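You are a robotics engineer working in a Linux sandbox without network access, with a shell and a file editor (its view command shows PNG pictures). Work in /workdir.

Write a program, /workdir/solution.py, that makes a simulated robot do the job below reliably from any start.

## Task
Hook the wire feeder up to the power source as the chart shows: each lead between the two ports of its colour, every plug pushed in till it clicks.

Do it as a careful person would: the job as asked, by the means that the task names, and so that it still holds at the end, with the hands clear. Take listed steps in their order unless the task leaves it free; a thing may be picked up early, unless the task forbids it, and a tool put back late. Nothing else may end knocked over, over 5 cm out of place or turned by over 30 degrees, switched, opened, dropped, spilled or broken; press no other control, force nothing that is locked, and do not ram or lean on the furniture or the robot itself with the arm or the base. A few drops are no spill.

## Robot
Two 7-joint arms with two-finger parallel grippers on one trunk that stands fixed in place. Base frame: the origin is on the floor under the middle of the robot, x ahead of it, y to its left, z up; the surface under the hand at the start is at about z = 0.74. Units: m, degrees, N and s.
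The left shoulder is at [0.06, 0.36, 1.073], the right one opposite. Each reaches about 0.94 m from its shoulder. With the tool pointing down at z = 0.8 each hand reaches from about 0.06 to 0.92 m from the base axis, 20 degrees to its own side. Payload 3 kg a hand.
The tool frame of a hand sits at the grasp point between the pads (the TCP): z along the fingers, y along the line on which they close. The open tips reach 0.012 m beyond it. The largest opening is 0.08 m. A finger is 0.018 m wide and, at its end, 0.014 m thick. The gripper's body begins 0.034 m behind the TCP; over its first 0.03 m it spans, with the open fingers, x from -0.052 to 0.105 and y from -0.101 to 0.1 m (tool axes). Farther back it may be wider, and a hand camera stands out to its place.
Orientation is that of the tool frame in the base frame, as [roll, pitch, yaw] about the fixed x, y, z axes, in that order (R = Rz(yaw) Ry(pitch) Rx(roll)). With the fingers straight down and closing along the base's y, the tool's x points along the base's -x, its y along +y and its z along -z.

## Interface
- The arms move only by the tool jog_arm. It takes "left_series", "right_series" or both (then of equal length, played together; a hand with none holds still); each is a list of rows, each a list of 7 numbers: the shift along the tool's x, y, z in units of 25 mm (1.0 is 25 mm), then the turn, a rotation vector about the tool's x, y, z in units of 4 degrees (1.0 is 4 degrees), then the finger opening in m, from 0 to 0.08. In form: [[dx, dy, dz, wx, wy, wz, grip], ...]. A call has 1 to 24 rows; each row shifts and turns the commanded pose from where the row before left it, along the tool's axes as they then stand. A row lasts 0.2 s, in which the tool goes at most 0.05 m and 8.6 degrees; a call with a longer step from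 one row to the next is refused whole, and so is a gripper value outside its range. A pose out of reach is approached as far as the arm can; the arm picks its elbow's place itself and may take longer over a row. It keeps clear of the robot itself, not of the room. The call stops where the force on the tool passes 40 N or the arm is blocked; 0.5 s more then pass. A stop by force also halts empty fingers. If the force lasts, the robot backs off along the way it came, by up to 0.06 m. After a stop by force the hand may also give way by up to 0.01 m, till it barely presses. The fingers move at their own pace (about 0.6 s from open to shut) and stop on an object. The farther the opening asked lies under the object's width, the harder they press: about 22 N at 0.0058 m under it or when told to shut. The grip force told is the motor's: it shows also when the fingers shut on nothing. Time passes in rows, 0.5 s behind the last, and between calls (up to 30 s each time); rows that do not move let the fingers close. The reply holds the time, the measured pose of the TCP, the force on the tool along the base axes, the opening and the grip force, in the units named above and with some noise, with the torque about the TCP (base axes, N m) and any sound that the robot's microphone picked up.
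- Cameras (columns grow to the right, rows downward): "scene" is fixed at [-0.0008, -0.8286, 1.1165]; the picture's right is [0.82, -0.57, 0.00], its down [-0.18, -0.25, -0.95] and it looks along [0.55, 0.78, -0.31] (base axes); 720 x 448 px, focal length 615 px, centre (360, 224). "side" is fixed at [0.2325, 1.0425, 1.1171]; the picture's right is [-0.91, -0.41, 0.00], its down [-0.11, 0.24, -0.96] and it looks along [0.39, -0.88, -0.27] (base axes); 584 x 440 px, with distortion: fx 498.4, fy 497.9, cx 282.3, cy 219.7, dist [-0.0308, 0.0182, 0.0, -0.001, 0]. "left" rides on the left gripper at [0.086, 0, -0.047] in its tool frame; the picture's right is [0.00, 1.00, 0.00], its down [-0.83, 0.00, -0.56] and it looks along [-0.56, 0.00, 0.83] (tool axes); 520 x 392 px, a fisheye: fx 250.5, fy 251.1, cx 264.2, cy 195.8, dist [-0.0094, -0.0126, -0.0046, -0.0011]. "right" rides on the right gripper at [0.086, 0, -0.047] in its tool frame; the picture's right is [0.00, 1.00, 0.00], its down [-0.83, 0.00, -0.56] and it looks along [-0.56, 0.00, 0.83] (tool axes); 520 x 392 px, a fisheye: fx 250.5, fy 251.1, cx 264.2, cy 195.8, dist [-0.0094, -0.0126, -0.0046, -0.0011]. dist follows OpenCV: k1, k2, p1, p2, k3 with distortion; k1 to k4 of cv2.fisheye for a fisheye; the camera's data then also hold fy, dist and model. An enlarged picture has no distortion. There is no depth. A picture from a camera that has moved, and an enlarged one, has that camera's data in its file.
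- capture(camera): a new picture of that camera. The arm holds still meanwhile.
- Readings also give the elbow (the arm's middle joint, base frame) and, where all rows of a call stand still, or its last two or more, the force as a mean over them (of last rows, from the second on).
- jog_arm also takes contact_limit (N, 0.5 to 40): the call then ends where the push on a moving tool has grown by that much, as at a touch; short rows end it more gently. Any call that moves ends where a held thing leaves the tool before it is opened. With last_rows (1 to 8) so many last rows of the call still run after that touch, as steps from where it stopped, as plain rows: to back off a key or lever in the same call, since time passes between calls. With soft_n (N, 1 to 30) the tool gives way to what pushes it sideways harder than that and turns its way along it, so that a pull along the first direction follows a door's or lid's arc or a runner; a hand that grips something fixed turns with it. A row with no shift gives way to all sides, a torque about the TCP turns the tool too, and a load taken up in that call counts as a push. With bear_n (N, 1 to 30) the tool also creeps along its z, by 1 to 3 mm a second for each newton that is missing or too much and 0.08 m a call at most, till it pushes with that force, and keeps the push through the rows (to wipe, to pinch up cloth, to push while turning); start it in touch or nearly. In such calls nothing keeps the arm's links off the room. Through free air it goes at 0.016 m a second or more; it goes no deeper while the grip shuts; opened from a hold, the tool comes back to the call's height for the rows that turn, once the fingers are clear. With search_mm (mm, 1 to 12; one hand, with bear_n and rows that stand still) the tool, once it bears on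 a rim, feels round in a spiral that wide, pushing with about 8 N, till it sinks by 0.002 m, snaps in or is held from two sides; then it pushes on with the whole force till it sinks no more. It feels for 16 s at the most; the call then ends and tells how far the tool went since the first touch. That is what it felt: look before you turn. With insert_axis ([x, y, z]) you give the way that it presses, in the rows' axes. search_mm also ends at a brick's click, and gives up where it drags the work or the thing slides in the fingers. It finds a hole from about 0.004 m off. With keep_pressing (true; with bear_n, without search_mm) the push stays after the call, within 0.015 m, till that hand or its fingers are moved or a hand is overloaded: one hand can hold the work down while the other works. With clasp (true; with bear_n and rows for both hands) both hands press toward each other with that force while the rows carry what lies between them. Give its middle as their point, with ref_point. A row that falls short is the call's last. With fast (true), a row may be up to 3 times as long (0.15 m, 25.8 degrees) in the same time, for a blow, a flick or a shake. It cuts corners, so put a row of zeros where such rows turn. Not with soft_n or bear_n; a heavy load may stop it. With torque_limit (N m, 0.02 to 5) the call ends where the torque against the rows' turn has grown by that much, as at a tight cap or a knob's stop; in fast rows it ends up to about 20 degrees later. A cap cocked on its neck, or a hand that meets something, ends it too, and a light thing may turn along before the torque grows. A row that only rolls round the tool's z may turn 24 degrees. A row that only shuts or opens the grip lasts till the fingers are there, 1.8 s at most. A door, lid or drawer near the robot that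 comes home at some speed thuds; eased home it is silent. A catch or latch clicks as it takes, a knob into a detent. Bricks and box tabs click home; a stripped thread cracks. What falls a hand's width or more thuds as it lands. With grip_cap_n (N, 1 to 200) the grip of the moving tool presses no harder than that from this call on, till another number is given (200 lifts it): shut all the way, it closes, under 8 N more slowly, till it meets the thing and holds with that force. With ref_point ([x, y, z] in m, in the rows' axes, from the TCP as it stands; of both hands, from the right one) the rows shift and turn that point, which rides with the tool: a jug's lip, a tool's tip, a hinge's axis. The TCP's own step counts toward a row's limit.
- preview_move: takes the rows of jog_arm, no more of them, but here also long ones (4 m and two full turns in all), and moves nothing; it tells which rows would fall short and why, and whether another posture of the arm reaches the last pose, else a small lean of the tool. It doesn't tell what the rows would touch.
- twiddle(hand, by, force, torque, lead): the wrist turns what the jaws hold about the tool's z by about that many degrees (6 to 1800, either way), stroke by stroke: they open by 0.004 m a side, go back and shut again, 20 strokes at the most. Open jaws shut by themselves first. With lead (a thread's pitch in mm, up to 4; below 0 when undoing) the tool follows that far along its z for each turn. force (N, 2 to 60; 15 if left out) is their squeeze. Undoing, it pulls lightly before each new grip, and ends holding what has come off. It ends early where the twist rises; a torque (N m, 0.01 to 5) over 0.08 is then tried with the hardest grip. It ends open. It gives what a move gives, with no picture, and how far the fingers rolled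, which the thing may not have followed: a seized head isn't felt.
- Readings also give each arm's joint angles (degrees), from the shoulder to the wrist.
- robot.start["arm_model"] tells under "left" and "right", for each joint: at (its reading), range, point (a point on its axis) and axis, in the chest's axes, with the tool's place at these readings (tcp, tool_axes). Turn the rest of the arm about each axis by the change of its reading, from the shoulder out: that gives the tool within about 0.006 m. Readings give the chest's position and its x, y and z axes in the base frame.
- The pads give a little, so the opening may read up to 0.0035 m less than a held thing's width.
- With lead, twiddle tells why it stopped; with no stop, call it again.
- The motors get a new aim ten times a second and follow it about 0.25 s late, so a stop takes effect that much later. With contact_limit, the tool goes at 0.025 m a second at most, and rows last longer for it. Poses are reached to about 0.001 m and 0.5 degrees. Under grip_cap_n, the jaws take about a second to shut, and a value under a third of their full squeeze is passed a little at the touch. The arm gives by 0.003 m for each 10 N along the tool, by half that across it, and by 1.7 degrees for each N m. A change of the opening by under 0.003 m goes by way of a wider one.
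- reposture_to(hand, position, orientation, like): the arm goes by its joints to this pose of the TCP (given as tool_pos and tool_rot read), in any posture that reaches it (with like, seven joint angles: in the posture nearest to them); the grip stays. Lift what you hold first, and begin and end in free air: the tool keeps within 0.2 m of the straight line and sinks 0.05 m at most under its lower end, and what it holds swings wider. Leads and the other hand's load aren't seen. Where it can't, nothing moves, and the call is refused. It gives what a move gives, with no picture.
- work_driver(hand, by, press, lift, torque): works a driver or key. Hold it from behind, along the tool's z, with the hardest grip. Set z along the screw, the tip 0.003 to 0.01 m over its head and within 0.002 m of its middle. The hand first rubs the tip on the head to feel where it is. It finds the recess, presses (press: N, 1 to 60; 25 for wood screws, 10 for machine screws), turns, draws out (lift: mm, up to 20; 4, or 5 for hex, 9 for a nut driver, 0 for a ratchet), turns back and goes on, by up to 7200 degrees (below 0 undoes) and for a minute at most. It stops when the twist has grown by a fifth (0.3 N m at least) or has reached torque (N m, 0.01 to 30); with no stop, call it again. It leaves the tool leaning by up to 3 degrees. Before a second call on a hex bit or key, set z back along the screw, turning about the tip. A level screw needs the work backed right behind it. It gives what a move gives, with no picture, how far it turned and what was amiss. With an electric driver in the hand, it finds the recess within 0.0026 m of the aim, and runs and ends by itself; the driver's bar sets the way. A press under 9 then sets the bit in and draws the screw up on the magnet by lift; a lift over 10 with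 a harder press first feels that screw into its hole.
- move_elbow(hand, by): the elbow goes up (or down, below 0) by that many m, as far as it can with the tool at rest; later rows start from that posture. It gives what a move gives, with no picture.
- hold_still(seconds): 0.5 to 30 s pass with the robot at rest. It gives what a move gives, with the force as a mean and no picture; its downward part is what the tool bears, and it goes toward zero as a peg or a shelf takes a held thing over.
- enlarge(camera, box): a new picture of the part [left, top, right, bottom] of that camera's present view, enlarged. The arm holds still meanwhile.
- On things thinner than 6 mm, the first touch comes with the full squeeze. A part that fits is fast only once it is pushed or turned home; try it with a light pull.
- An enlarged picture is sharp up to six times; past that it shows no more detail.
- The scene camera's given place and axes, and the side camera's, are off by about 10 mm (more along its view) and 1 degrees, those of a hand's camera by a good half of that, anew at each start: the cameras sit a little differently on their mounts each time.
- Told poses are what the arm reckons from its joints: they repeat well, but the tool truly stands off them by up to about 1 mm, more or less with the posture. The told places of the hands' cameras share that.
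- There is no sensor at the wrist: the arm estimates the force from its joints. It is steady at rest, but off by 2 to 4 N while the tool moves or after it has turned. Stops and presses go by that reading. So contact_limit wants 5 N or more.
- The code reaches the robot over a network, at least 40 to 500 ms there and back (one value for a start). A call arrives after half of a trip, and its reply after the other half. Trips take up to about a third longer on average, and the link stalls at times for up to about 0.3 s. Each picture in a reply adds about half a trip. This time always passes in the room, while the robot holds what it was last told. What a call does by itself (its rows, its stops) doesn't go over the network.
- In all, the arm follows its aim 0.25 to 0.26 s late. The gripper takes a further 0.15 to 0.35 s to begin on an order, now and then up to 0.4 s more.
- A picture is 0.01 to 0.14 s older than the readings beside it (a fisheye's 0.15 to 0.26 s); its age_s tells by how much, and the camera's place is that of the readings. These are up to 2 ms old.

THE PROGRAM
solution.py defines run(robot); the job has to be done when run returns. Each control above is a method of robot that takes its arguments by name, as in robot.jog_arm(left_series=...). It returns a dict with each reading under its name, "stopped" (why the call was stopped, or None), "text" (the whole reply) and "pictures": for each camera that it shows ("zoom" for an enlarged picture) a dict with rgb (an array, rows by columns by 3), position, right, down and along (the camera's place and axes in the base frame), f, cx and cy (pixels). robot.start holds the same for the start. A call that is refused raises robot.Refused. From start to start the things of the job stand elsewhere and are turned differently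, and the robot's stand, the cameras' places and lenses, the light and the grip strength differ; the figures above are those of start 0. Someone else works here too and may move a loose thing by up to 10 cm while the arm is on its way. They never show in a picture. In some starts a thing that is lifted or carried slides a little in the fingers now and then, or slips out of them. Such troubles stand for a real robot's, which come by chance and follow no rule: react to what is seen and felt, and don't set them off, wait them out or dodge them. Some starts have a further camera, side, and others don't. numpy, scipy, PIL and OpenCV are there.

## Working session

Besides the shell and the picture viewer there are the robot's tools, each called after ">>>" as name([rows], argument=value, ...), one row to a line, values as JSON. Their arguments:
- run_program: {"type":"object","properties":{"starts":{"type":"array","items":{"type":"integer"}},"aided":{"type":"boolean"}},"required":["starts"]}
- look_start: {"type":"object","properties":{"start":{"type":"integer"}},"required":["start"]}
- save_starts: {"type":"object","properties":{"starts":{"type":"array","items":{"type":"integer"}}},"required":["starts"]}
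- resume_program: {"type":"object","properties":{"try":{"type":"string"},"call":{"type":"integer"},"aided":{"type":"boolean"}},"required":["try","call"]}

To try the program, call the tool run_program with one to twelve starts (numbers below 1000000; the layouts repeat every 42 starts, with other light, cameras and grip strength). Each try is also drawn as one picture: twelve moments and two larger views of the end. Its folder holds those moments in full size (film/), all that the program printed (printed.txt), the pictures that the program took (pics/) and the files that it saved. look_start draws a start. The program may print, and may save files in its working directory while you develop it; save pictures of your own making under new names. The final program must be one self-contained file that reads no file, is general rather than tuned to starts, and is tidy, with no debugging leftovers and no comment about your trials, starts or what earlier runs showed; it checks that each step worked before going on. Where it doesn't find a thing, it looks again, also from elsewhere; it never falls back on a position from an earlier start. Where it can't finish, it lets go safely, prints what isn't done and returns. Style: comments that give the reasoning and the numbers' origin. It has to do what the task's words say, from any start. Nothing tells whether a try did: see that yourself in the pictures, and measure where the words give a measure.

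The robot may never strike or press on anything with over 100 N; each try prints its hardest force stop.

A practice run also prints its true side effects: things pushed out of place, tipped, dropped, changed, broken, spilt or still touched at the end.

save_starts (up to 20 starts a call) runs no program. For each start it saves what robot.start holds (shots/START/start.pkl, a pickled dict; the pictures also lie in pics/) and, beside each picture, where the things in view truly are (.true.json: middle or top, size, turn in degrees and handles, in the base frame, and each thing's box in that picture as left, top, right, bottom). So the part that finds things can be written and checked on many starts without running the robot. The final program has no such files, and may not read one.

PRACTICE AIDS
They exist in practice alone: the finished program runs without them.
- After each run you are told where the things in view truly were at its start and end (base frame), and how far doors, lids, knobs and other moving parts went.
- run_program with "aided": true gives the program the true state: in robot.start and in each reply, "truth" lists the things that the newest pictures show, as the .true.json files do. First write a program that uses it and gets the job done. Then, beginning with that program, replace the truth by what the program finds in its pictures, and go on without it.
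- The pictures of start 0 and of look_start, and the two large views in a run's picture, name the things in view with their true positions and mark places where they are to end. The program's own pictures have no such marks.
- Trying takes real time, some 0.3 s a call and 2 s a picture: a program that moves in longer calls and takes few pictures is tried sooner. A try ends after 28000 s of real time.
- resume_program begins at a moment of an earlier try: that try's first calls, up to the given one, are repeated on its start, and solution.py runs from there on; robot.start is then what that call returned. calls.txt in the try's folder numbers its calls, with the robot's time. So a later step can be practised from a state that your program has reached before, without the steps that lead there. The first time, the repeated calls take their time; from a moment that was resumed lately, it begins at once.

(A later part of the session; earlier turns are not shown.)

View /tmp/a.png

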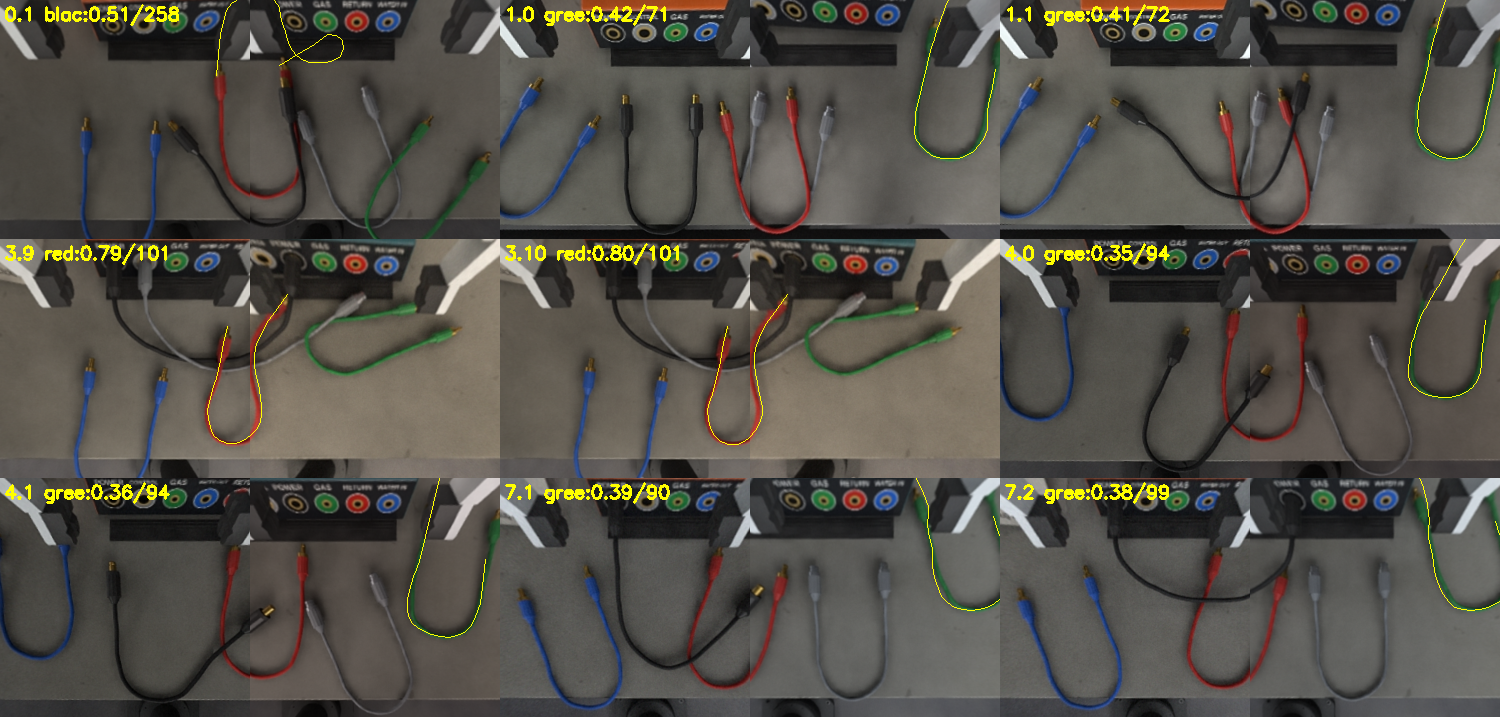

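View /tmp/b.png

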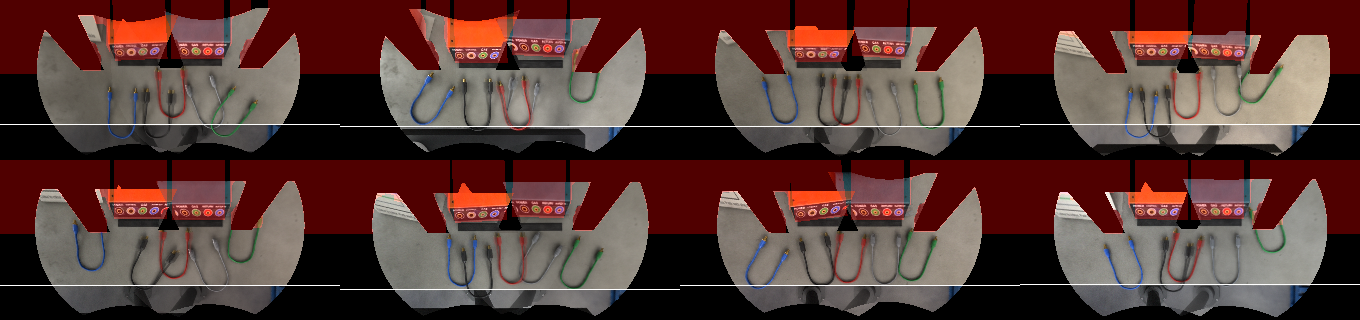

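```bash
cd /workdir; ls -la . parts dev runs | head -100; wc -l parts/* dev/*.py
```

```text
.:
total 60
drwxr-xr-x  9 agent agent  4096 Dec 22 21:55 .
drwxr-xr-x 22 root  root   4096 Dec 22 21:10 ..
drwxr-xr-x  2 agent agent  4096 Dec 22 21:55 __pycache__
drwxr-xr-x  2 agent agent  4096 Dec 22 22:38 dev
drwxr-xr-x  2 agent agent  4096 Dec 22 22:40 parts
drwxr-xr-x  2 agent agent  4096 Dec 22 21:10 pics
drwxr-xr-x 18 agent agent  4096 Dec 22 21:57 runs
drwxr-xr-x 22 agent agent  4096 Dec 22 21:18 shots
-rw-r--r--  1 agent agent 23802 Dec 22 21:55 solution.py
drwxr-xr-x  3 agent agent  4096 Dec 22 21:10 start0

dev:
total 100
drwxr-xr-x 2 agent agent 4096 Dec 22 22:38 .
drwxr-xr-x 9 agent agent 4096 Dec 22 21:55 ..
-rw-r--r-- 1 agent agent 8025 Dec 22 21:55 aided.py
-rw-r--r-- 1 agent agent 1045 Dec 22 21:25 cam0.py
-rw-r--r-- 1 agent agent 1433 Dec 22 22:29 col0.py
-rw-r--r-- 1 agent agent  915 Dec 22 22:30 col1.py
-rw-r--r-- 1 agent agent 2259 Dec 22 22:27 layouts.py
-rw-r--r-- 1 agent agent 1892 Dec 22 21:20 lib0.py
-rw-r--r-- 1 agent agent 2522 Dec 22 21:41 lib1.py
-rw-r--r-- 1 agent agent  782 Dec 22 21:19 mont.py
-rw-r--r-- 1 agent agent 1998 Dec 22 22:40 off.py
-rw-r--r-- 1 agent agent 2204 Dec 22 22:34 rec.py
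-rw-r--r-- 1 agent agent  203 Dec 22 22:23 short.sh
-rw-r--r-- 1 agent agent  705 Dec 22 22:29 show_held.py
-rw-r--r-- 1 agent agent  495 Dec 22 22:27 show_seq.py
-rw-r--r-- 1 agent agent  440 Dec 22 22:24 show_surveys.py
-rw-r--r-- 1 agent agent 1107 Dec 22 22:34 t_bias.py
-rw-r--r-- 1 agent agent 2404 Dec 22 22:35 t_dims.py
-rw-r--r-- 1 agent agent 1752 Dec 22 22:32 t_fit.py
-rw-r--r-- 1 agent agent 1534 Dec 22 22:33 t_held.py
-rw-r--r-- 1 agent agent  250 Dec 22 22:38 t_moved.py
-rw-r--r-- 1 agent agent 2471 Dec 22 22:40 t_survey.py
-rw-r--r-- 1 agent agent  934 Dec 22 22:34 t_zoom.py
-rw-r--r-- 1 agent agent 1001 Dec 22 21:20 truth.py

parts:
total 56
drwxr-xr-x 2 agent agent  4096 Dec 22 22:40 .
drwxr-xr-x 9 agent agent  4096 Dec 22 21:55 ..
-rw-r--r-- 1 agent agent  4199 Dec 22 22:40 10_geom.py
-rw-r--r-- 1 agent agent  1226 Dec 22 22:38 15_plugs.py
-rw-r--r-- 1 agent agent  5472 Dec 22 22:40 20_ports.py
-rw-r--r-- 1 agent agent 10079 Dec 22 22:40 30_sight.py
-rw-r--r-- 1 agent agent  6401 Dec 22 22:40 35_fit.py
-rw-r--r-- 1 agent agent  3246 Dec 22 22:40 38_site.py
-rw-r--r-- 1 agent agent  3713 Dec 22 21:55 50_arms.py

runs:
total 72
drwxr-xr-x 18 agent agent 4096 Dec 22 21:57 .
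drwxr-xr-x  9 agent agent 4096 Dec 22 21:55 ..
drwxr-xr-x  4 agent agent 4096 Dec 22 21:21 002_start0
drwxr-xr-x  4 agent agent 4096 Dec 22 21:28 003_start0
drwxr-xr-x  4 agent agent 4096 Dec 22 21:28 003_start1
drwxr-xr-x  4 agent agent 4096 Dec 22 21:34 004_start0
drwxr-xr-x  4 agent agent 4096 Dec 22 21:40 005_start0
drwxr-xr-x  4 agent agent 4096 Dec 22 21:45 006_start0
drwxr-xr-x  4 agent agent 4096 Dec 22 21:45 006_start1
drwxr-xr-x  4 agent agent 4096 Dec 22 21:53 007_start0
drwxr-xr-x  4 agent agent 4096 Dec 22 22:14 008_start0
drwxr-xr-x  4 agent agent 4096 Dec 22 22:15 008_start1
drwxr-xr-x  4 agent agent 4096 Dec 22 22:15 008_start2
drwxr-xr-x  4 agent agent 4096 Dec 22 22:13 008_start3
drwxr-xr-x  4 agent agent 4096 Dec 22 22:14 008_start4
drwxr-xr-x  4 agent agent 4096 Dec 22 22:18 008_start5
drwxr-xr-x  4 agent agent 4096 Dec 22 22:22 008_start6
drwxr-xr-x  4 agent agent 4096 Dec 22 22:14 008_start7
  106 parts/10_geom.py
   26 parts/15_plugs.py
  107 parts/20_ports.py
  173 parts/30_sight.py
  114 parts/35_fit.py
   63 parts/38_site.py
   80 parts/50_arms.py
  105 dev/aided.py
   22 dev/cam0.py
   18 dev/col0.py
   11 dev/col1.py
   37 dev/layouts.py
   34 dev/lib0.py
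   47 dev/lib1.py
   14 dev/mont.py
   34 dev/off.py
   38 dev/rec.py
   13 dev/show_held.py
    9 dev/show_seq.py
    9 dev/show_surveys.py
   18 dev/t_bias.py
   38 dev/t_dims.py
   25 dev/t_fit.py
   22 dev/t_held.py
    6 dev/t_moved.py
   29 dev/t_survey.py
   13 dev/t_zoom.py
   14 dev/truth.py
 1225 total
```

```bash
cd /workdir; cat parts/10_geom.py parts/15_plugs.py parts/20_ports.py
```

```text
from collections import Counter, namedtuple
from itertools import combinations, product

import cv2
import numpy as np
from scipy import ndimage
from scipy.optimize import least_squares, linear_sum_assignment
from scipy.spatial.transform import Rotation

HANDS = ("left", "right")
OTHER = {"left": "right", "right": "left"}
SIDE = {"left": 1.0, "right": -1.0}
UP = np.array([0.0, 0.0, 1.0])
COLOURS = ("black", "grey", "green", "blue", "red")

BENCH_Z = 0.74        # as specified; the calibration refines it
PORT_HEIGHT = 0.045   # bore axis over the bench
PORT_PITCH = 0.049
RING_RADIUS = 0.0190  # outer edge of the white outline round each port
MACHINE_WIDTH = 0.264


def direction(yaw, pitch):
    """Unit vector at this yaw and pitch (degrees)."""
    yaw, pitch = np.broadcast_arrays(np.radians(yaw), np.radians(pitch))
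    return np.stack([np.cos(yaw) * np.cos(pitch), np.sin(yaw) * np.cos(pitch), np.sin(pitch)], -1)


def heading(yaw):
    return direction(yaw, 0.0)


def yaw_of(vector):
    return np.degrees(np.arctan2(vector[..., 1], vector[..., 0]))


def wrap(angle):
    return (angle + 180.0) % 360.0 - 180.0


def unit(vector):
    return vector / (np.linalg.norm(vector, axis=-1, keepdims=True) + 1e-12)


def crossings(a, b):
    """Which pieces of the line a cross which pieces of the line b, seen from above."""
    def straddles(p, q):
        start, way = q[..., None, :-1, :], np.diff(q, axis=-2)[..., None, :, :]
        off = p[..., None, :] - start
        left = way[..., 0] * off[..., 1] > way[..., 1] * off[..., 0]
        return left[..., :-1, :] != left[..., 1:, :]
    return straddles(a, b) & np.swapaxes(straddles(b, a), -1, -2)


def distances(points, line):
    """From each point to each piece of the line, seen from above."""
    way, off = np.diff(line[..., :2], axis=-2)[..., None, :, :], points[..., None, :2] - line[..., None, :-1, :2]
    share = np.clip((off * way).sum(-1) / ((way * way).sum(-1) + 1e-12), 0, 1)
    return np.linalg.norm(off - share[..., None] * way, axis=-1)


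def hand_axes(yaw=0.0, lean=0.0, roll=0.0):
    """Tool axes with the fingers down, the camera trailing and the tips leant forward."""
    turn = Rotation.from_euler("ZYX", [yaw, -lean, roll], degrees=True).as_matrix()
    return turn @ np.diag([-1.0, 1.0, -1.0])


class View:
    """A hand camera's picture. `mount` is the calibrated error of the camera's told pose:
    a shift and a rotation vector, both in the camera's own axes."""

    def __init__(self, picture, mount):
        self.picture = picture
        self.rgb = np.ascontiguousarray(picture["rgb"])
        told = np.array([picture["right"], picture["down"], picture["along"]], float)
        self.position = np.asarray(picture["position"], float) + mount[:3] @ told
        self.axes = Rotation.from_rotvec(mount[3:6]).as_matrix().T @ told
        self.focal = np.array([picture["f"], picture.get("fy", picture["f"])], float)
        self.centre = np.array([picture["cx"], picture["cy"]], float) - 0.5
        self.model = picture.get("model")
        self.dist = picture.get("dist")

    def project(self, points):
        x, y, z = np.moveaxis((points - self.position) @ self.axes.T, -1, 0)
        if self.model == "fisheye":
            r = np.hypot(x, y) + 1e-12
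            t = np.minimum(np.arctan2(r, z), 1.35)
            k, t2 = self.dist, t * t
            scale = t * (1 + t2 * (k[0] + t2 * (k[1] + t2 * (k[2] + t2 * k[3])))) / r
        else:
            scale = 1.0 / np.maximum(z, 1e-4)
        return np.stack([x * scale, y * scale], -1) * self.focal + self.centre

    def sample(self, image, points):
        """Values of `image` (same size as the picture) at these points; 0 outside it."""
        pixels = self.project(points).astype(np.float32)
        return sample_pixels(image, pixels)


def sample_pixels(image, pixels):
    flat = pixels.reshape(-1, 2).astype(np.float32)
    padded = np.zeros((-(-len(flat) // 512) * 512, 2), np.float32)  # remap wants a 2-D map
    padded[:len(flat)] = flat
    values = cv2.remap(image, padded.reshape(-1, 512, 2), None, cv2.INTER_LINEAR)
    return values.reshape(len(padded), -1)[:len(flat)].reshape(pixels.shape[:-1] + image.shape[2:])


# A plug, measured in calibrated pictures. Stations run along its axis from its middle toward
# the tip: a cone from `rear` to `neck`, the barrel on to `collar`, a metal collar on to
# `shoulder` (which meets the panel when the plug is home), then the pin on to `tip`.
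Shape = namedtuple("Shape", "rear neck collar shoulder tip radius pin_radius lead_radius")
SHAPES = {colour: Shape(*np.array(millimetres) / 1000) for colour, millimetres in {
    "black": (-37, -25, 12, 19, 37, 12.2, 6.3, 4.0),
    "grey": (-31, -19, 12, 19, 31, 10.9, 7.8, 2.9),
    "green": (-32, -20, 9, 16, 32, 8.7, 3.3, 3.2),
    "blue": (-33, -21, 8, 15, 33, 9.3, 4.3, 3.3),
    "red": (-33, -21, 8, 15, 33, 9.3, 4.3, 3.3)}.items()}
LEAD_LENGTH = 0.495  # between the two plugs' middles


class Plug:
    """A plug's middle and the unit vector toward its tip."""

    def __init__(self, colour, centre, axis):
        self.colour, self.shape = colour, SHAPES[colour]
        self.centre, self.axis = np.array(centre, float), unit(np.array(axis, float))
        self.yaw = yaw_of(self.axis)
        self.pitch = float(np.degrees(np.arcsin(self.axis[2])))

    def at(self, station):
        return self.centre + np.multiply.outer(station, self.axis)


# ---------------------------------------------------------------- ports and calibration

def port_centres(panel):
    """The five bores of a panel (x, y, z of the middle one, yaw of the way in)."""
    return panel[:3] + np.arange(-2, 3)[:, None] * PORT_PITCH * heading(panel[3] + 90)


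def log_grey(view):
    return np.log(view.rgb.astype(np.float32).mean(2) + 8)


def find_panels(view):
    """Rough (score, panel) pairs: rows of five bright outlines on dark with a dark bore."""
    step = 0.002
    xs, ys = np.arange(0.35, 1.0, step), np.arange(-0.7, 0.7, step)
    grid = np.stack(np.broadcast_arrays(xs[:, None], ys[None, :], BENCH_Z + PORT_HEIGHT), -1)
    image = log_grey(view)
    bore = view.sample(image, grid)
    score = np.zeros(grid.shape[:2], np.float32)
    angles = np.linspace(0, 2 * np.pi, 12, endpoint=False)
    for angle in angles:
        out = np.array([0, np.cos(angle), np.sin(angle)])
        ring = view.sample(image, grid + out * (RING_RADIUS - 0.0012))
        beyond = view.sample(image, grid + out * (RING_RADIUS + 0.0035))
        score += np.tanh((ring - np.maximum(beyond, bore - 0.2)) / 0.3) * (beyond > 0) / len(angles)
    score = ndimage.maximum_filter(score, 3)
    best, best_yaw = np.full(score.shape, -1.0), np.zeros(score.shape)
    for yaw in range(-24, 25):
        shifts = np.rint(port_centres(np.array([0, 0, 0, yaw]))[:, :2] / step).astype(int)
        row = np.array([np.roll(score, tuple(-s), (0, 1)) for s in shifts])
        row = (row.mean(0) + row.min(0)) / 2
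        best_yaw[row > best] = yaw
        best = np.maximum(best, row)
    found = []
    for _ in range(2):
        i, j = np.unravel_index(best.argmax(), best.shape)
        found.append((best[i, j], np.append(grid[i, j], best_yaw[i, j])))
        best[:, np.abs(ys - ys[j]) < 0.9 * MACHINE_WIDTH] = -1
    return found


def measure_ring(view, image, centre, yaw, slack):
    """Pixel of the middle of the port outline within `slack` of `centre`, or None.
    It works in the panel's plane, where the outline is a circle."""
    plane = np.array([heading(yaw + 90), UP])
    step = 0.0005
    half, reach = 46, int(slack / step)
    span = np.arange(-half - reach, half + reach + 1) * step
    flat = np.stack(np.meshgrid(span, span), -1)
    patch = view.sample(image, centre + flat @ plane)
    radius = np.linalg.norm(flat, axis=-1)[reach:-reach, reach:-reach] - RING_RADIUS
    edge = -radius * np.exp(-(radius / 0.0016) ** 2) / (radius + RING_RADIUS + 1e-4)
    match = cv2.matchTemplate(patch, edge.astype(np.float32), cv2.TM_CCORR)
    centre = centre + (np.array(cv2.minMaxLoc(match)[3]) - reach) * step @ plane
    # Harmonics 0 and 2 of the edge's radius take up errors of scale and slant; 1 is the offset.
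    angles = np.linspace(0, 2 * np.pi, 72, endpoint=False)
    basis = np.stack([np.ones(72), np.cos(angles), np.sin(angles),
                      np.cos(2 * angles), np.sin(2 * angles)], 1)
    radii = RING_RADIUS + np.linspace(-0.003, 0.003, 61)
    for _ in range(2):
        spokes = view.sample(image, centre + radii[None, :, None] * (basis[:, 1:3] @ plane)[:, None])
        fall = -ndimage.gaussian_filter1d(spokes, 4, axis=1, order=1, mode="nearest")
        at = radii[fall.argmax(1)]
        strong = (np.ptp(spokes, axis=1) > 0.3) & (fall.max(1) > 0.01) & (spokes.min(1) > 2)
        good = strong
        for limit in (0.0015, 0.0008, 0.0005, 0.0005):
            if good.sum() < 50:
                return None
            fit = np.linalg.lstsq(basis[good], at[good], rcond=None)[0]
            good = strong & (np.abs(basis @ fit - at) < limit)
        centre = centre + fit[1:3] @ plane
    return view.project(centre) if good.sum() >= 62 else None


def adjust(shots, panels, mounts):
    """Fit both panels and both camera mounts to the outlines in `shots` (hand, picture).
    Returns the panels, the mounts and the sightings (hand, picture, panel, port, pixel)."""
    def unpack(x):
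        return ([np.array([*x[3 * m:3 * m + 2], x[6], x[3 * m + 2]]) for m in (0, 1)],
                {"left": x[7:13], "right": x[13:19]})

    def misfit(x):
        panels, mounts = unpack(x)
        centres = np.array([port_centres(panel) for panel in panels])
        pixels = {id(picture): View(picture, mounts[hand]).project(centres) for hand, picture in shots}
        errors = [(pixels[id(picture)][m, k] - pixel) / 0.4 for _, picture, m, k, pixel in seen]
        # The mounts are specified to be off by some 6 mm and 0.6 degrees.
        return np.concatenate(errors + [mounts[hand] / np.repeat([0.006, 0.011], 3) for hand in HANDS])

    for slack in (0.018, 0.008):
        seen = []
        for hand, picture in shots:
            view = View(picture, mounts[hand])
            image = log_grey(view)
            for m, panel in enumerate(panels):
                for k, centre in enumerate(port_centres(panel)):
                    pixel = measure_ring(view, image, centre, panel[3], slack)
                    if pixel is not None:
                        seen.append((hand, picture, m, k, pixel))
        x = np.concatenate([panels[0][[0, 1, 3]], panels[1][[0, 1, 3]], panels[0][2:3],
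                            mounts["left"], mounts["right"]])
        panels, mounts = unpack(least_squares(misfit, x, loss="soft_l1", x_scale="jac").x)
    seen = [s for s in seen if np.linalg.norm(
        View(s[1], mounts[s[0]]).project(port_centres(panels[s[2]])[s[3]]) - s[4]) < 2]
    return panels, mounts, seen
```

```bash
cd /workdir; cat parts/30_sight.py parts/35_fit.py
```

```text
# ---------------------------------------------------------------- finding the leads

# Colours as log ratios to the bench's (brightness, blue/red, green/magenta), which cancels
# exposure and colour cast: mean and spread, measured in the hand cameras' pictures.
TO_RATIOS = np.float32([[1 / 3, -1, -0.5], [1 / 3, 0, 1], [1 / 3, 1, -0.5]])
PAINTS = {
    "bench": ((-0.10, 0.00, 0.00), (0.28, 0.030, 0.03)),
    "black": ((-0.85, 0.06, -0.02), (0.30, 0.035, 0.03)),
    "grey": ((0.05, 0.135, -0.02), (0.28, 0.035, 0.03)),
    "green": ((-0.45, 0.29, 0.56), (0.35, 0.100, 0.16)),
    "blue": ((-0.30, 1.15, -0.05), (0.35, 0.300, 0.06)),
    "red": ((-0.50, -0.98, -0.48), (0.35, 0.250, 0.14)),
    "brass": ((-0.50, -0.65, 0.16), (0.50, 0.180, 0.07))}
LINKS = 28  # straight pieces in which a cable is traced
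SURE = 0.6  # a lead in plain view scores 0.7 to 0.9, one with a hidden plug under 0.5


class Sight(View):
    """A view with each pixel's probability of showing each paint."""

    def __init__(self, picture, mount, tool, gap, site):
        super().__init__(picture, mount)
        self.tool, self.gap = tool, gap
        logs = np.log(cv2.GaussianBlur(self.rgb.astype(np.float32), (0, 0), 0.7) + 8)
        bench = site.grid(0.01, (-0.32, -0.06), 0.7, 0.0)
        bench = bench[self.weight(bench) > 0]
        logs -= np.median(self.sample(logs, bench) if len(bench) > 100 else logs.reshape(-1, 3), axis=0)
        self.ratios = logs @ TO_RATIOS
        odds = {name: np.exp(-0.5 * (((self.ratios - np.float32(mean)) / np.float32(spread)) ** 2).sum(2))
                for name, (mean, spread) in PAINTS.items()}
        total = sum(odds.values()) + 0.003
        self.paint = {name: value / total for name, value in odds.items()}
        # Where blue blurs into the bench it passes through the grey lead's colour.
        self.paint["grey"] *= 1 - cv2.dilate(self.paint["blue"], np.ones((5, 5)))
        self.smooth = {}

    def blurred(self, pixels):
        """The ratios blurred by about that many pixels, and by how many exactly."""
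        sigma = 1.4 ** round(np.log(max(pixels, 0.7)) / np.log(1.4))
        if sigma not in self.smooth:
            self.smooth[sigma] = cv2.GaussianBlur(self.ratios, (0, 0), sigma)
        return self.smooth[sigma], sigma

    def weight(self, points):
        """How well these points are seen: 0 outside the picture and behind the hand itself."""
        rays = points - self.position
        distance = np.linalg.norm(rays, axis=-1)
        pixels = self.project(points)
        inside = np.all((pixels > 0) & (pixels < np.array(self.rgb.shape[1::-1]) - 1), axis=-1)
        axes = hand_axes(*self.tool[3:])
        eye, local = (self.position - self.tool[:3]) @ axes, rays @ axes
        share = (0.01 - eye[0]) / np.minimum(local[..., 0], -1e-6)  # of the way, at the fingers
        y, z = eye[1] + share * local[..., 1], eye[2] + share * local[..., 2]
        finger = (np.abs(np.abs(y) - self.gap / 2 - 0.012) < 0.016) & (z < 0.015)
        hidden = (share < 1) & (finger | (z < -0.028))
        return (inside & ~hidden & (rays @ self.axes[2] > 0.54 * distance)) / distance ** 4


def seen(sights, paint, points):
    """Probability of `paint` at these points, averaged over the sights that show them."""
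    weights = np.array([sight.weight(points) for sight in sights])
    values = np.array([sight.sample(sight.paint[paint], points) for sight in sights])
    return (weights * values).sum(0) / (weights.sum(0) + 1e-6)


def plug_template(colour):
    """What a plug shows from above, as (paint, value without it, value with it, points)."""
    s = SHAPES[colour]
    barrel = np.linspace(s.neck + 0.002, s.collar - 0.002, 5)
    tail = s.rear - np.array([0.003, 0.009, 0.015])
    beside = [(t, side * (s.radius + 0.005)) for t in barrel[::2] for side in (-1, 1)]
    beside += [(t, side * 0.010) for t in tail[:2] for side in (-1, 1)]
    beside += [(s.tip + 0.007, side) for side in (-0.004, 0, 0.004)]
    return [(colour, 0.0, 1.0, [(t, side * s.radius) for t in barrel for side in (-0.65, 0, 0.65)]),
            ("grey" if colour == "grey" else "brass", 0.3, 1.0,
             [(t, 0) for t in np.linspace(s.shoulder + 0.003, s.tip - 0.003, 3)]),
            (colour, 0.4, 1.0, [(t, 0) for t in tail]),
            (colour, 1.0, 0.25, beside)]


def find_plugs(sights, colour, site):
    """(score, plug) pairs of what may be plugs on the bench, best first; 1 is a perfect match."""
    step = 0.003
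    grid = site.grid(step, (site.edge - site.mid[0], 0.2), 0.75, SHAPES[colour].radius + 0.001)
    maps = {paint: seen(sights, paint, grid).astype(np.float32) for paint in (colour, "brass")}
    cells = np.argwhere((ndimage.gaussian_filter(maps[colour], 0.004 / step) > 0.45) & (site.room(grid) > 0))
    if not len(cells):
        return []
    axes = heading(np.arange(0, 360, 6))
    frames = np.stack([axes, np.cross(UP, axes)], 1)[..., :2]
    scores = 1.0
    for paint, without, present, points in plug_template(colour):
        pixels = np.float32(cells)[:, None, None] + np.float32(np.array(points) @ frames / step)
        scores = scores * (without + (present - without) * sample_pixels(maps[paint], pixels[..., ::-1]).mean(-1))
    best, found = scores.max(1), []
    while len(found) < 6 and best.max() > 0.2:
        k = best.argmax()
        found.append((float(best[k]), Plug(colour, grid[tuple(cells[k])], axes[scores[k].argmax()])))
        best[np.linalg.norm(cells - cells[k], axis=1) * step < 0.018] = 0
    return found


def trace(sights, first, ends, bench):
    """Follow the cable from the plug `first`: a beam search in space for a smooth line of the
    right length that has the lead's paint, with none on either side, and if possible arrives at
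    one of `ends` (score, plug). Returns the share seen, the points and the end arrived at."""
    shape = first.shape
    step, floor = (LEAD_LENGTH + 2 * shape.rear) / LINKS, bench + shape.lead_radius
    turns, tilts = np.radians(np.meshgrid([-36, -24, -14, -6, 0, 6, 14, 24, 36], [-14, 0, 14])).reshape(2, -1)
    paths, score, shown = first.at(shape.rear)[None, None], np.zeros(1), np.zeros(1)
    yaw, pitch = np.radians([first.yaw + 180]), np.radians([-first.pitch])
    for left in range(LINKS - 2, -1, -1):
        parent = np.repeat(np.arange(len(paths)), len(turns))
        bend = np.tile(turns ** 2 + tilts ** 2, len(paths))
        yaw, pitch = (yaw[:, None] + turns).ravel(), (pitch[:, None] + tilts).ravel()
        start = paths[parent, -1]
        pitch = np.maximum(pitch, np.arcsin(np.clip((floor - start[:, 2]) / step, -1, 1)))
        way = direction(np.degrees(yaw), np.degrees(pitch))
        point, side = start + step * way, np.cross(UP, way) * (shape.lead_radius + 0.003)
        values = seen(sights, first.colour, np.array([point, start + step / 2 * way, point + side, point - side]))
        ridge = values[:2].mean(0) - 0.6 * values[2:].mean(0)
        score = score[parent] + ridge - 1.5 * bend - 4 * (point[:, 2] - floor)
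        prizes = [np.zeros(len(point))]  # for arriving nowhere, then at each end still within reach
        for value, end in ends:
            short = np.maximum(np.linalg.norm(point - end.at(shape.rear - step), axis=1) - left * step, 0)
            prizes.append(12 * value - (short / 0.012) ** 2 - (left == 0) * 5 * (1 - way @ end.axis))
        order = np.argsort(-score - np.max(prizes, axis=0))[:1500]
        # One path to a cell keeps rivals alive past crossings and hidden stretches.
        cell = np.rint(np.column_stack([point / [0.004, 0.004, 0.008], yaw / 0.25])[order])
        keep = order[np.sort(np.unique(cell @ [1, 1e3, 1e6, 1e9], return_index=True)[1])[:120]]
        paths = np.concatenate([paths[parent[keep]], point[keep, None]], 1)
        score, shown, yaw, pitch = score[keep], shown[parent[keep]] + ridge[keep], yaw[keep], pitch[keep]
    onward = heading(np.degrees(yaw[0]))
    hidden = Plug(first.colour, paths[0, -1] + (step - shape.rear) * onward + 0.005 * UP, onward)
    value, last = [(0.0, hidden), *ends][np.argmax(prizes, axis=0)[keep[0]]]
    return shown[0] / LINKS, np.vstack([paths[0], last.at(shape.rear)]), (value, last)


# `plugs` are the power source's and the feeder's; `line` runs from the one's tip to the other's.
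Lead = namedtuple("Lead", "plugs line score")


def find_lead(sights, colour, seated, site):
    """The lead of this colour, whose ends listed in `seated` are in their ports, or None."""
    ends = [(9.0, site.home(colour, end)) for end in seated]
    if len(seated) < 2:
        ends += find_plugs(sights, colour, site)
    leads = []
    for value, first in ends[:1 if seated else 3]:
        share, cable, (other, last) = trace(sights, first, [e for e in ends if e[1] is not first], site.bench)
        line = np.vstack([first.at([first.shape.tip, 0]), cable, last.at([0, last.shape.tip])])
        # The left plug goes to the left machine, as crossing the ends would kink the lead.
        order = 1 if (seated[0] == 0 if seated else first.centre[1] > last.centre[1]) else -1
        leads.append(Lead([first, last][::order], line[::order], (share + min(value, other, 1.0)) / 2))
        if leads[-1].score > SURE:
            break
    return max(leads, key=lambda lead: lead.score, default=None)


def count_under(sights, leads):
    """{(a, b): how often lead a passes under lead b}, by the paint that shows at each crossing."""
    under = Counter()
    for a, b in combinations(leads, 2):
        for i, j in np.argwhere(crossings(leads[a].line, leads[b].line)):
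            sight = max(sights, key=lambda sight: sight.weight(leads[a].line[i]))
            near = [sight.project(ndimage.zoom(leads[c].line[max(k - 2, 0):k + 4], (12, 1), order=1))
                    for c, k in ((a, i), (b, j))]
            pixel = near[0][np.linalg.norm(near[0][:, None] - near[1], axis=-1).min(1).argmin()]
            patch = pixel + np.array([[0, 0], [1, 0], [-1, 0], [0, 1], [0, -1]])
            under[tuple(sorted((a, b), key=lambda c: sample_pixels(sight.paint[c], patch).sum()))] += 1
    return under


# ---------------------------------------------------------------- exact poses

def frame_toward(centre, axis, eye):
    """Rows: the plug's axis, across it, and square to it toward the eye."""
    across = unit(np.cross(eye - centre, axis))
    return np.stack([axis, across, np.cross(axis, across)], -2)


def profile(s):
    return [(s.rear - 0.005, s.rear, s.lead_radius, s.lead_radius),
            (s.rear, s.neck, s.lead_radius + 0.0008, 0.83 * s.radius),
            (s.neck, s.collar, s.radius, s.radius),
            (s.collar, s.shoulder, 0.97 * s.radius, 0.97 * s.radius),
            (s.shoulder, s.tip - 0.001, s.pin_radius, s.pin_radius)]


def outline(plug, eye):
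    """Points and tangents, in `frame_toward`, of the plug's edges that the eye can see."""
    eye = frame_toward(plug.centre, plug.axis, eye) @ (eye - plug.centre)
    parts = profile(plug.shape)
    points, tangents = [], []
    for a, b, r, q in parts:
        grazing = (r + (q - r) / (b - a) * (eye[0] - a)) / eye[2]
        for side in (-1, 1) if abs(grazing) < 1 else ():
            out = np.array([0, side * np.sqrt(1 - grazing ** 2), grazing])
            line = np.linspace([a, 0, 0] + r * out, [b, 0, 0] + q * out, 2 * int((b - a) / 0.002) + 1)[1::2]
            points += list(line)
            tangents += [unit(line[-1] - line[0])] * len(line)
    for station, r in [part[::2] for part in parts[1:3]] + [part[1::2] for part in parts[2:]]:
        for angle in np.arange(0, 2 * np.pi, 0.0015 / r):
            points.append([station, r * np.sin(angle), r * np.cos(angle)])
            tangents.append([0, np.cos(angle), -np.sin(angle)])
    points = np.array(points)
    rays = points + np.linspace(0.001, 0.05, 50)[:, None, None] * unit(eye - points)
    radius = np.interp(rays[..., 0], np.ravel([p[:2] for p in parts]), np.ravel([p[2:] for p in parts]), right=0)
    visible = (np.hypot(rays[..., 1], rays[..., 2]) > radius - 0.0002).all(0)
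    return points[visible], np.array(tangents)[visible]


def fit_plug(sights, guess, spread):
    """(score, plug): the pose near `guess` whose outline lies on edges and holds the plug's paint.
    `spread` is the doubt along the plug, across it and upward (m), and in yaw and pitch."""
    ways = np.array([heading(guess.yaw), heading(guess.yaw + 90), UP])
    s, random = guess.shape, np.random.default_rng(0)
    body = np.array([[t, u * s.radius, 0.5 * s.radius] for u in (-0.7, 0, 0.7)
                     for t in np.linspace(s.neck + 0.001, s.collar - 0.003, 5)] + [[s.rear + 0.003, 0, 0]])

    def poses(x):
        x = x * spread
        return guess.centre + x[..., :3] @ ways, direction(guess.yaw + x[..., 3], guess.pitch + x[..., 4])

    def match(sight, x, blur):
        plug, (centres, axes) = Plug(guess.colour, *poses(x.mean(0))), poses(x)
        points, tangents = outline(plug, sight.position)
        frame = frame_toward(plug.centre, plug.axis, sight.position)
        along = np.diff(sight.project(plug.centre + np.array([points, points + 1e-4 * tangents]) @ frame), axis=0)[0]
        size = np.linalg.norm(along, axis=1)
        image, sigma = sight.blurred(blur * size.max() / 1e-4)
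        frames = frame_toward(centres, axes, sight.position)
        pixels = sight.project(centres[:, None] + points @ frames)
        offset = sigma * unit(along)[:, ::-1] * [1, -1]
        step = np.linalg.norm((sample_pixels(image, pixels + offset) - sample_pixels(image, pixels - offset))
                              * np.float32([1, 2, 2]), axis=-1)
        paint = sight.sample(sight.paint[guess.colour], centres[:, None] + body @ frames).mean(1)
        return 0.8 * (step / (step + 0.15)) @ size / size.sum() + 0.2 * paint

    def rate(x, blur):
        return np.mean([match(sight, x, blur) for sight in sights], axis=0) - 0.002 * (x * x).sum(1)

    # Cross-entropy search, coarse to fine, from the best few of a wide scatter.
    scatter = random.normal(size=(1500, 5))
    found = []
    for mean in scatter[np.argsort(-rate(scatter, 0.0008))[:5]]:
        covariance = np.eye(5) * 0.25 ** 2
        for blur in np.repeat([0.0008, 0.0004, 0.0002], 3):
            x = random.multivariate_normal(mean, covariance, 160)
            scores = rate(x, blur)
            best = x[np.argsort(-scores)[:20]]
            covariance = (best - mean).T @ (best - mean) / len(best) + 0.15 * covariance
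            mean = best.mean(0)
        found.append((float(scores.max()), Plug(guess.colour, *poses(mean))))
    return max(found, key=lambda pair: pair[0])


def register(view, panel, ways, reach):
    """(score, shift): the shift of a panel along two ways, up to `reach`, that lays its white
    outlines on their picture. Parts of outlines will do; a whole one scores about 1."""
    angles = np.linspace(0, 2 * np.pi, 48, endpoint=False)
    spokes = np.stack([np.cos(angles), np.sin(angles)], 1) @ [heading(panel[3] + 90), UP]
    pixel = np.linalg.norm(panel[:3] - view.position) / view.focal[0]
    radii = RING_RADIUS - 0.0007 + np.array([0, -1, 1]) * (0.0012 + pixel)
    points = (port_centres(panel)[:, None] + radii[:, None, None, None] * spokes).reshape(3, -1, 3)
    image = cv2.GaussianBlur(log_grey(view), (0, 0), 0.0003 / pixel)
    shift = np.zeros(3)
    for span in (np.linspace(-1, 1, 25), np.linspace(-1, 1, 11) / 12):
        shifts = shift + reach * np.stack(np.meshgrid(span, span), -1).reshape(-1, 2) @ ways
        ring, inner, outer = view.sample(image, points[:, None] + shifts[:, None])
        ridge = np.tanh(np.maximum(ring - inner, 0) / 0.2) * np.tanh(np.maximum(ring - outer, 0) / 0.5)
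        scores = (ridge * (np.minimum(inner, outer) > 2)).sum(1) / len(angles)
        shift = shifts[scores.argmax()]
    return float(scores.max()), shift


def jaw_middle(sight):
    """The point midway between the fingers as this camera sees them: each is a dark pad on a
    white back, and that boundary shows against any background."""
    axes, step = hand_axes(*sight.tool[3:]), 0.0001
    ys = np.arange(-350, 351) * step
    face = np.stack(np.broadcast_arrays(0.009, ys[:, None], np.linspace(-0.003, 0.006, 10)), -1)
    rise = ndimage.gaussian_filter1d(sight.sample(log_grey(sight), sight.tool[:3] + face @ axes.T).mean(1), 3, order=1)
    edges = [ys[np.argmax(side * rise * (np.abs(side * ys - sight.gap / 2 - 0.011) < 0.006))] for side in (-1, 1)]
    return sight.tool[:3] + np.mean(edges) * axes[:, 1]
```

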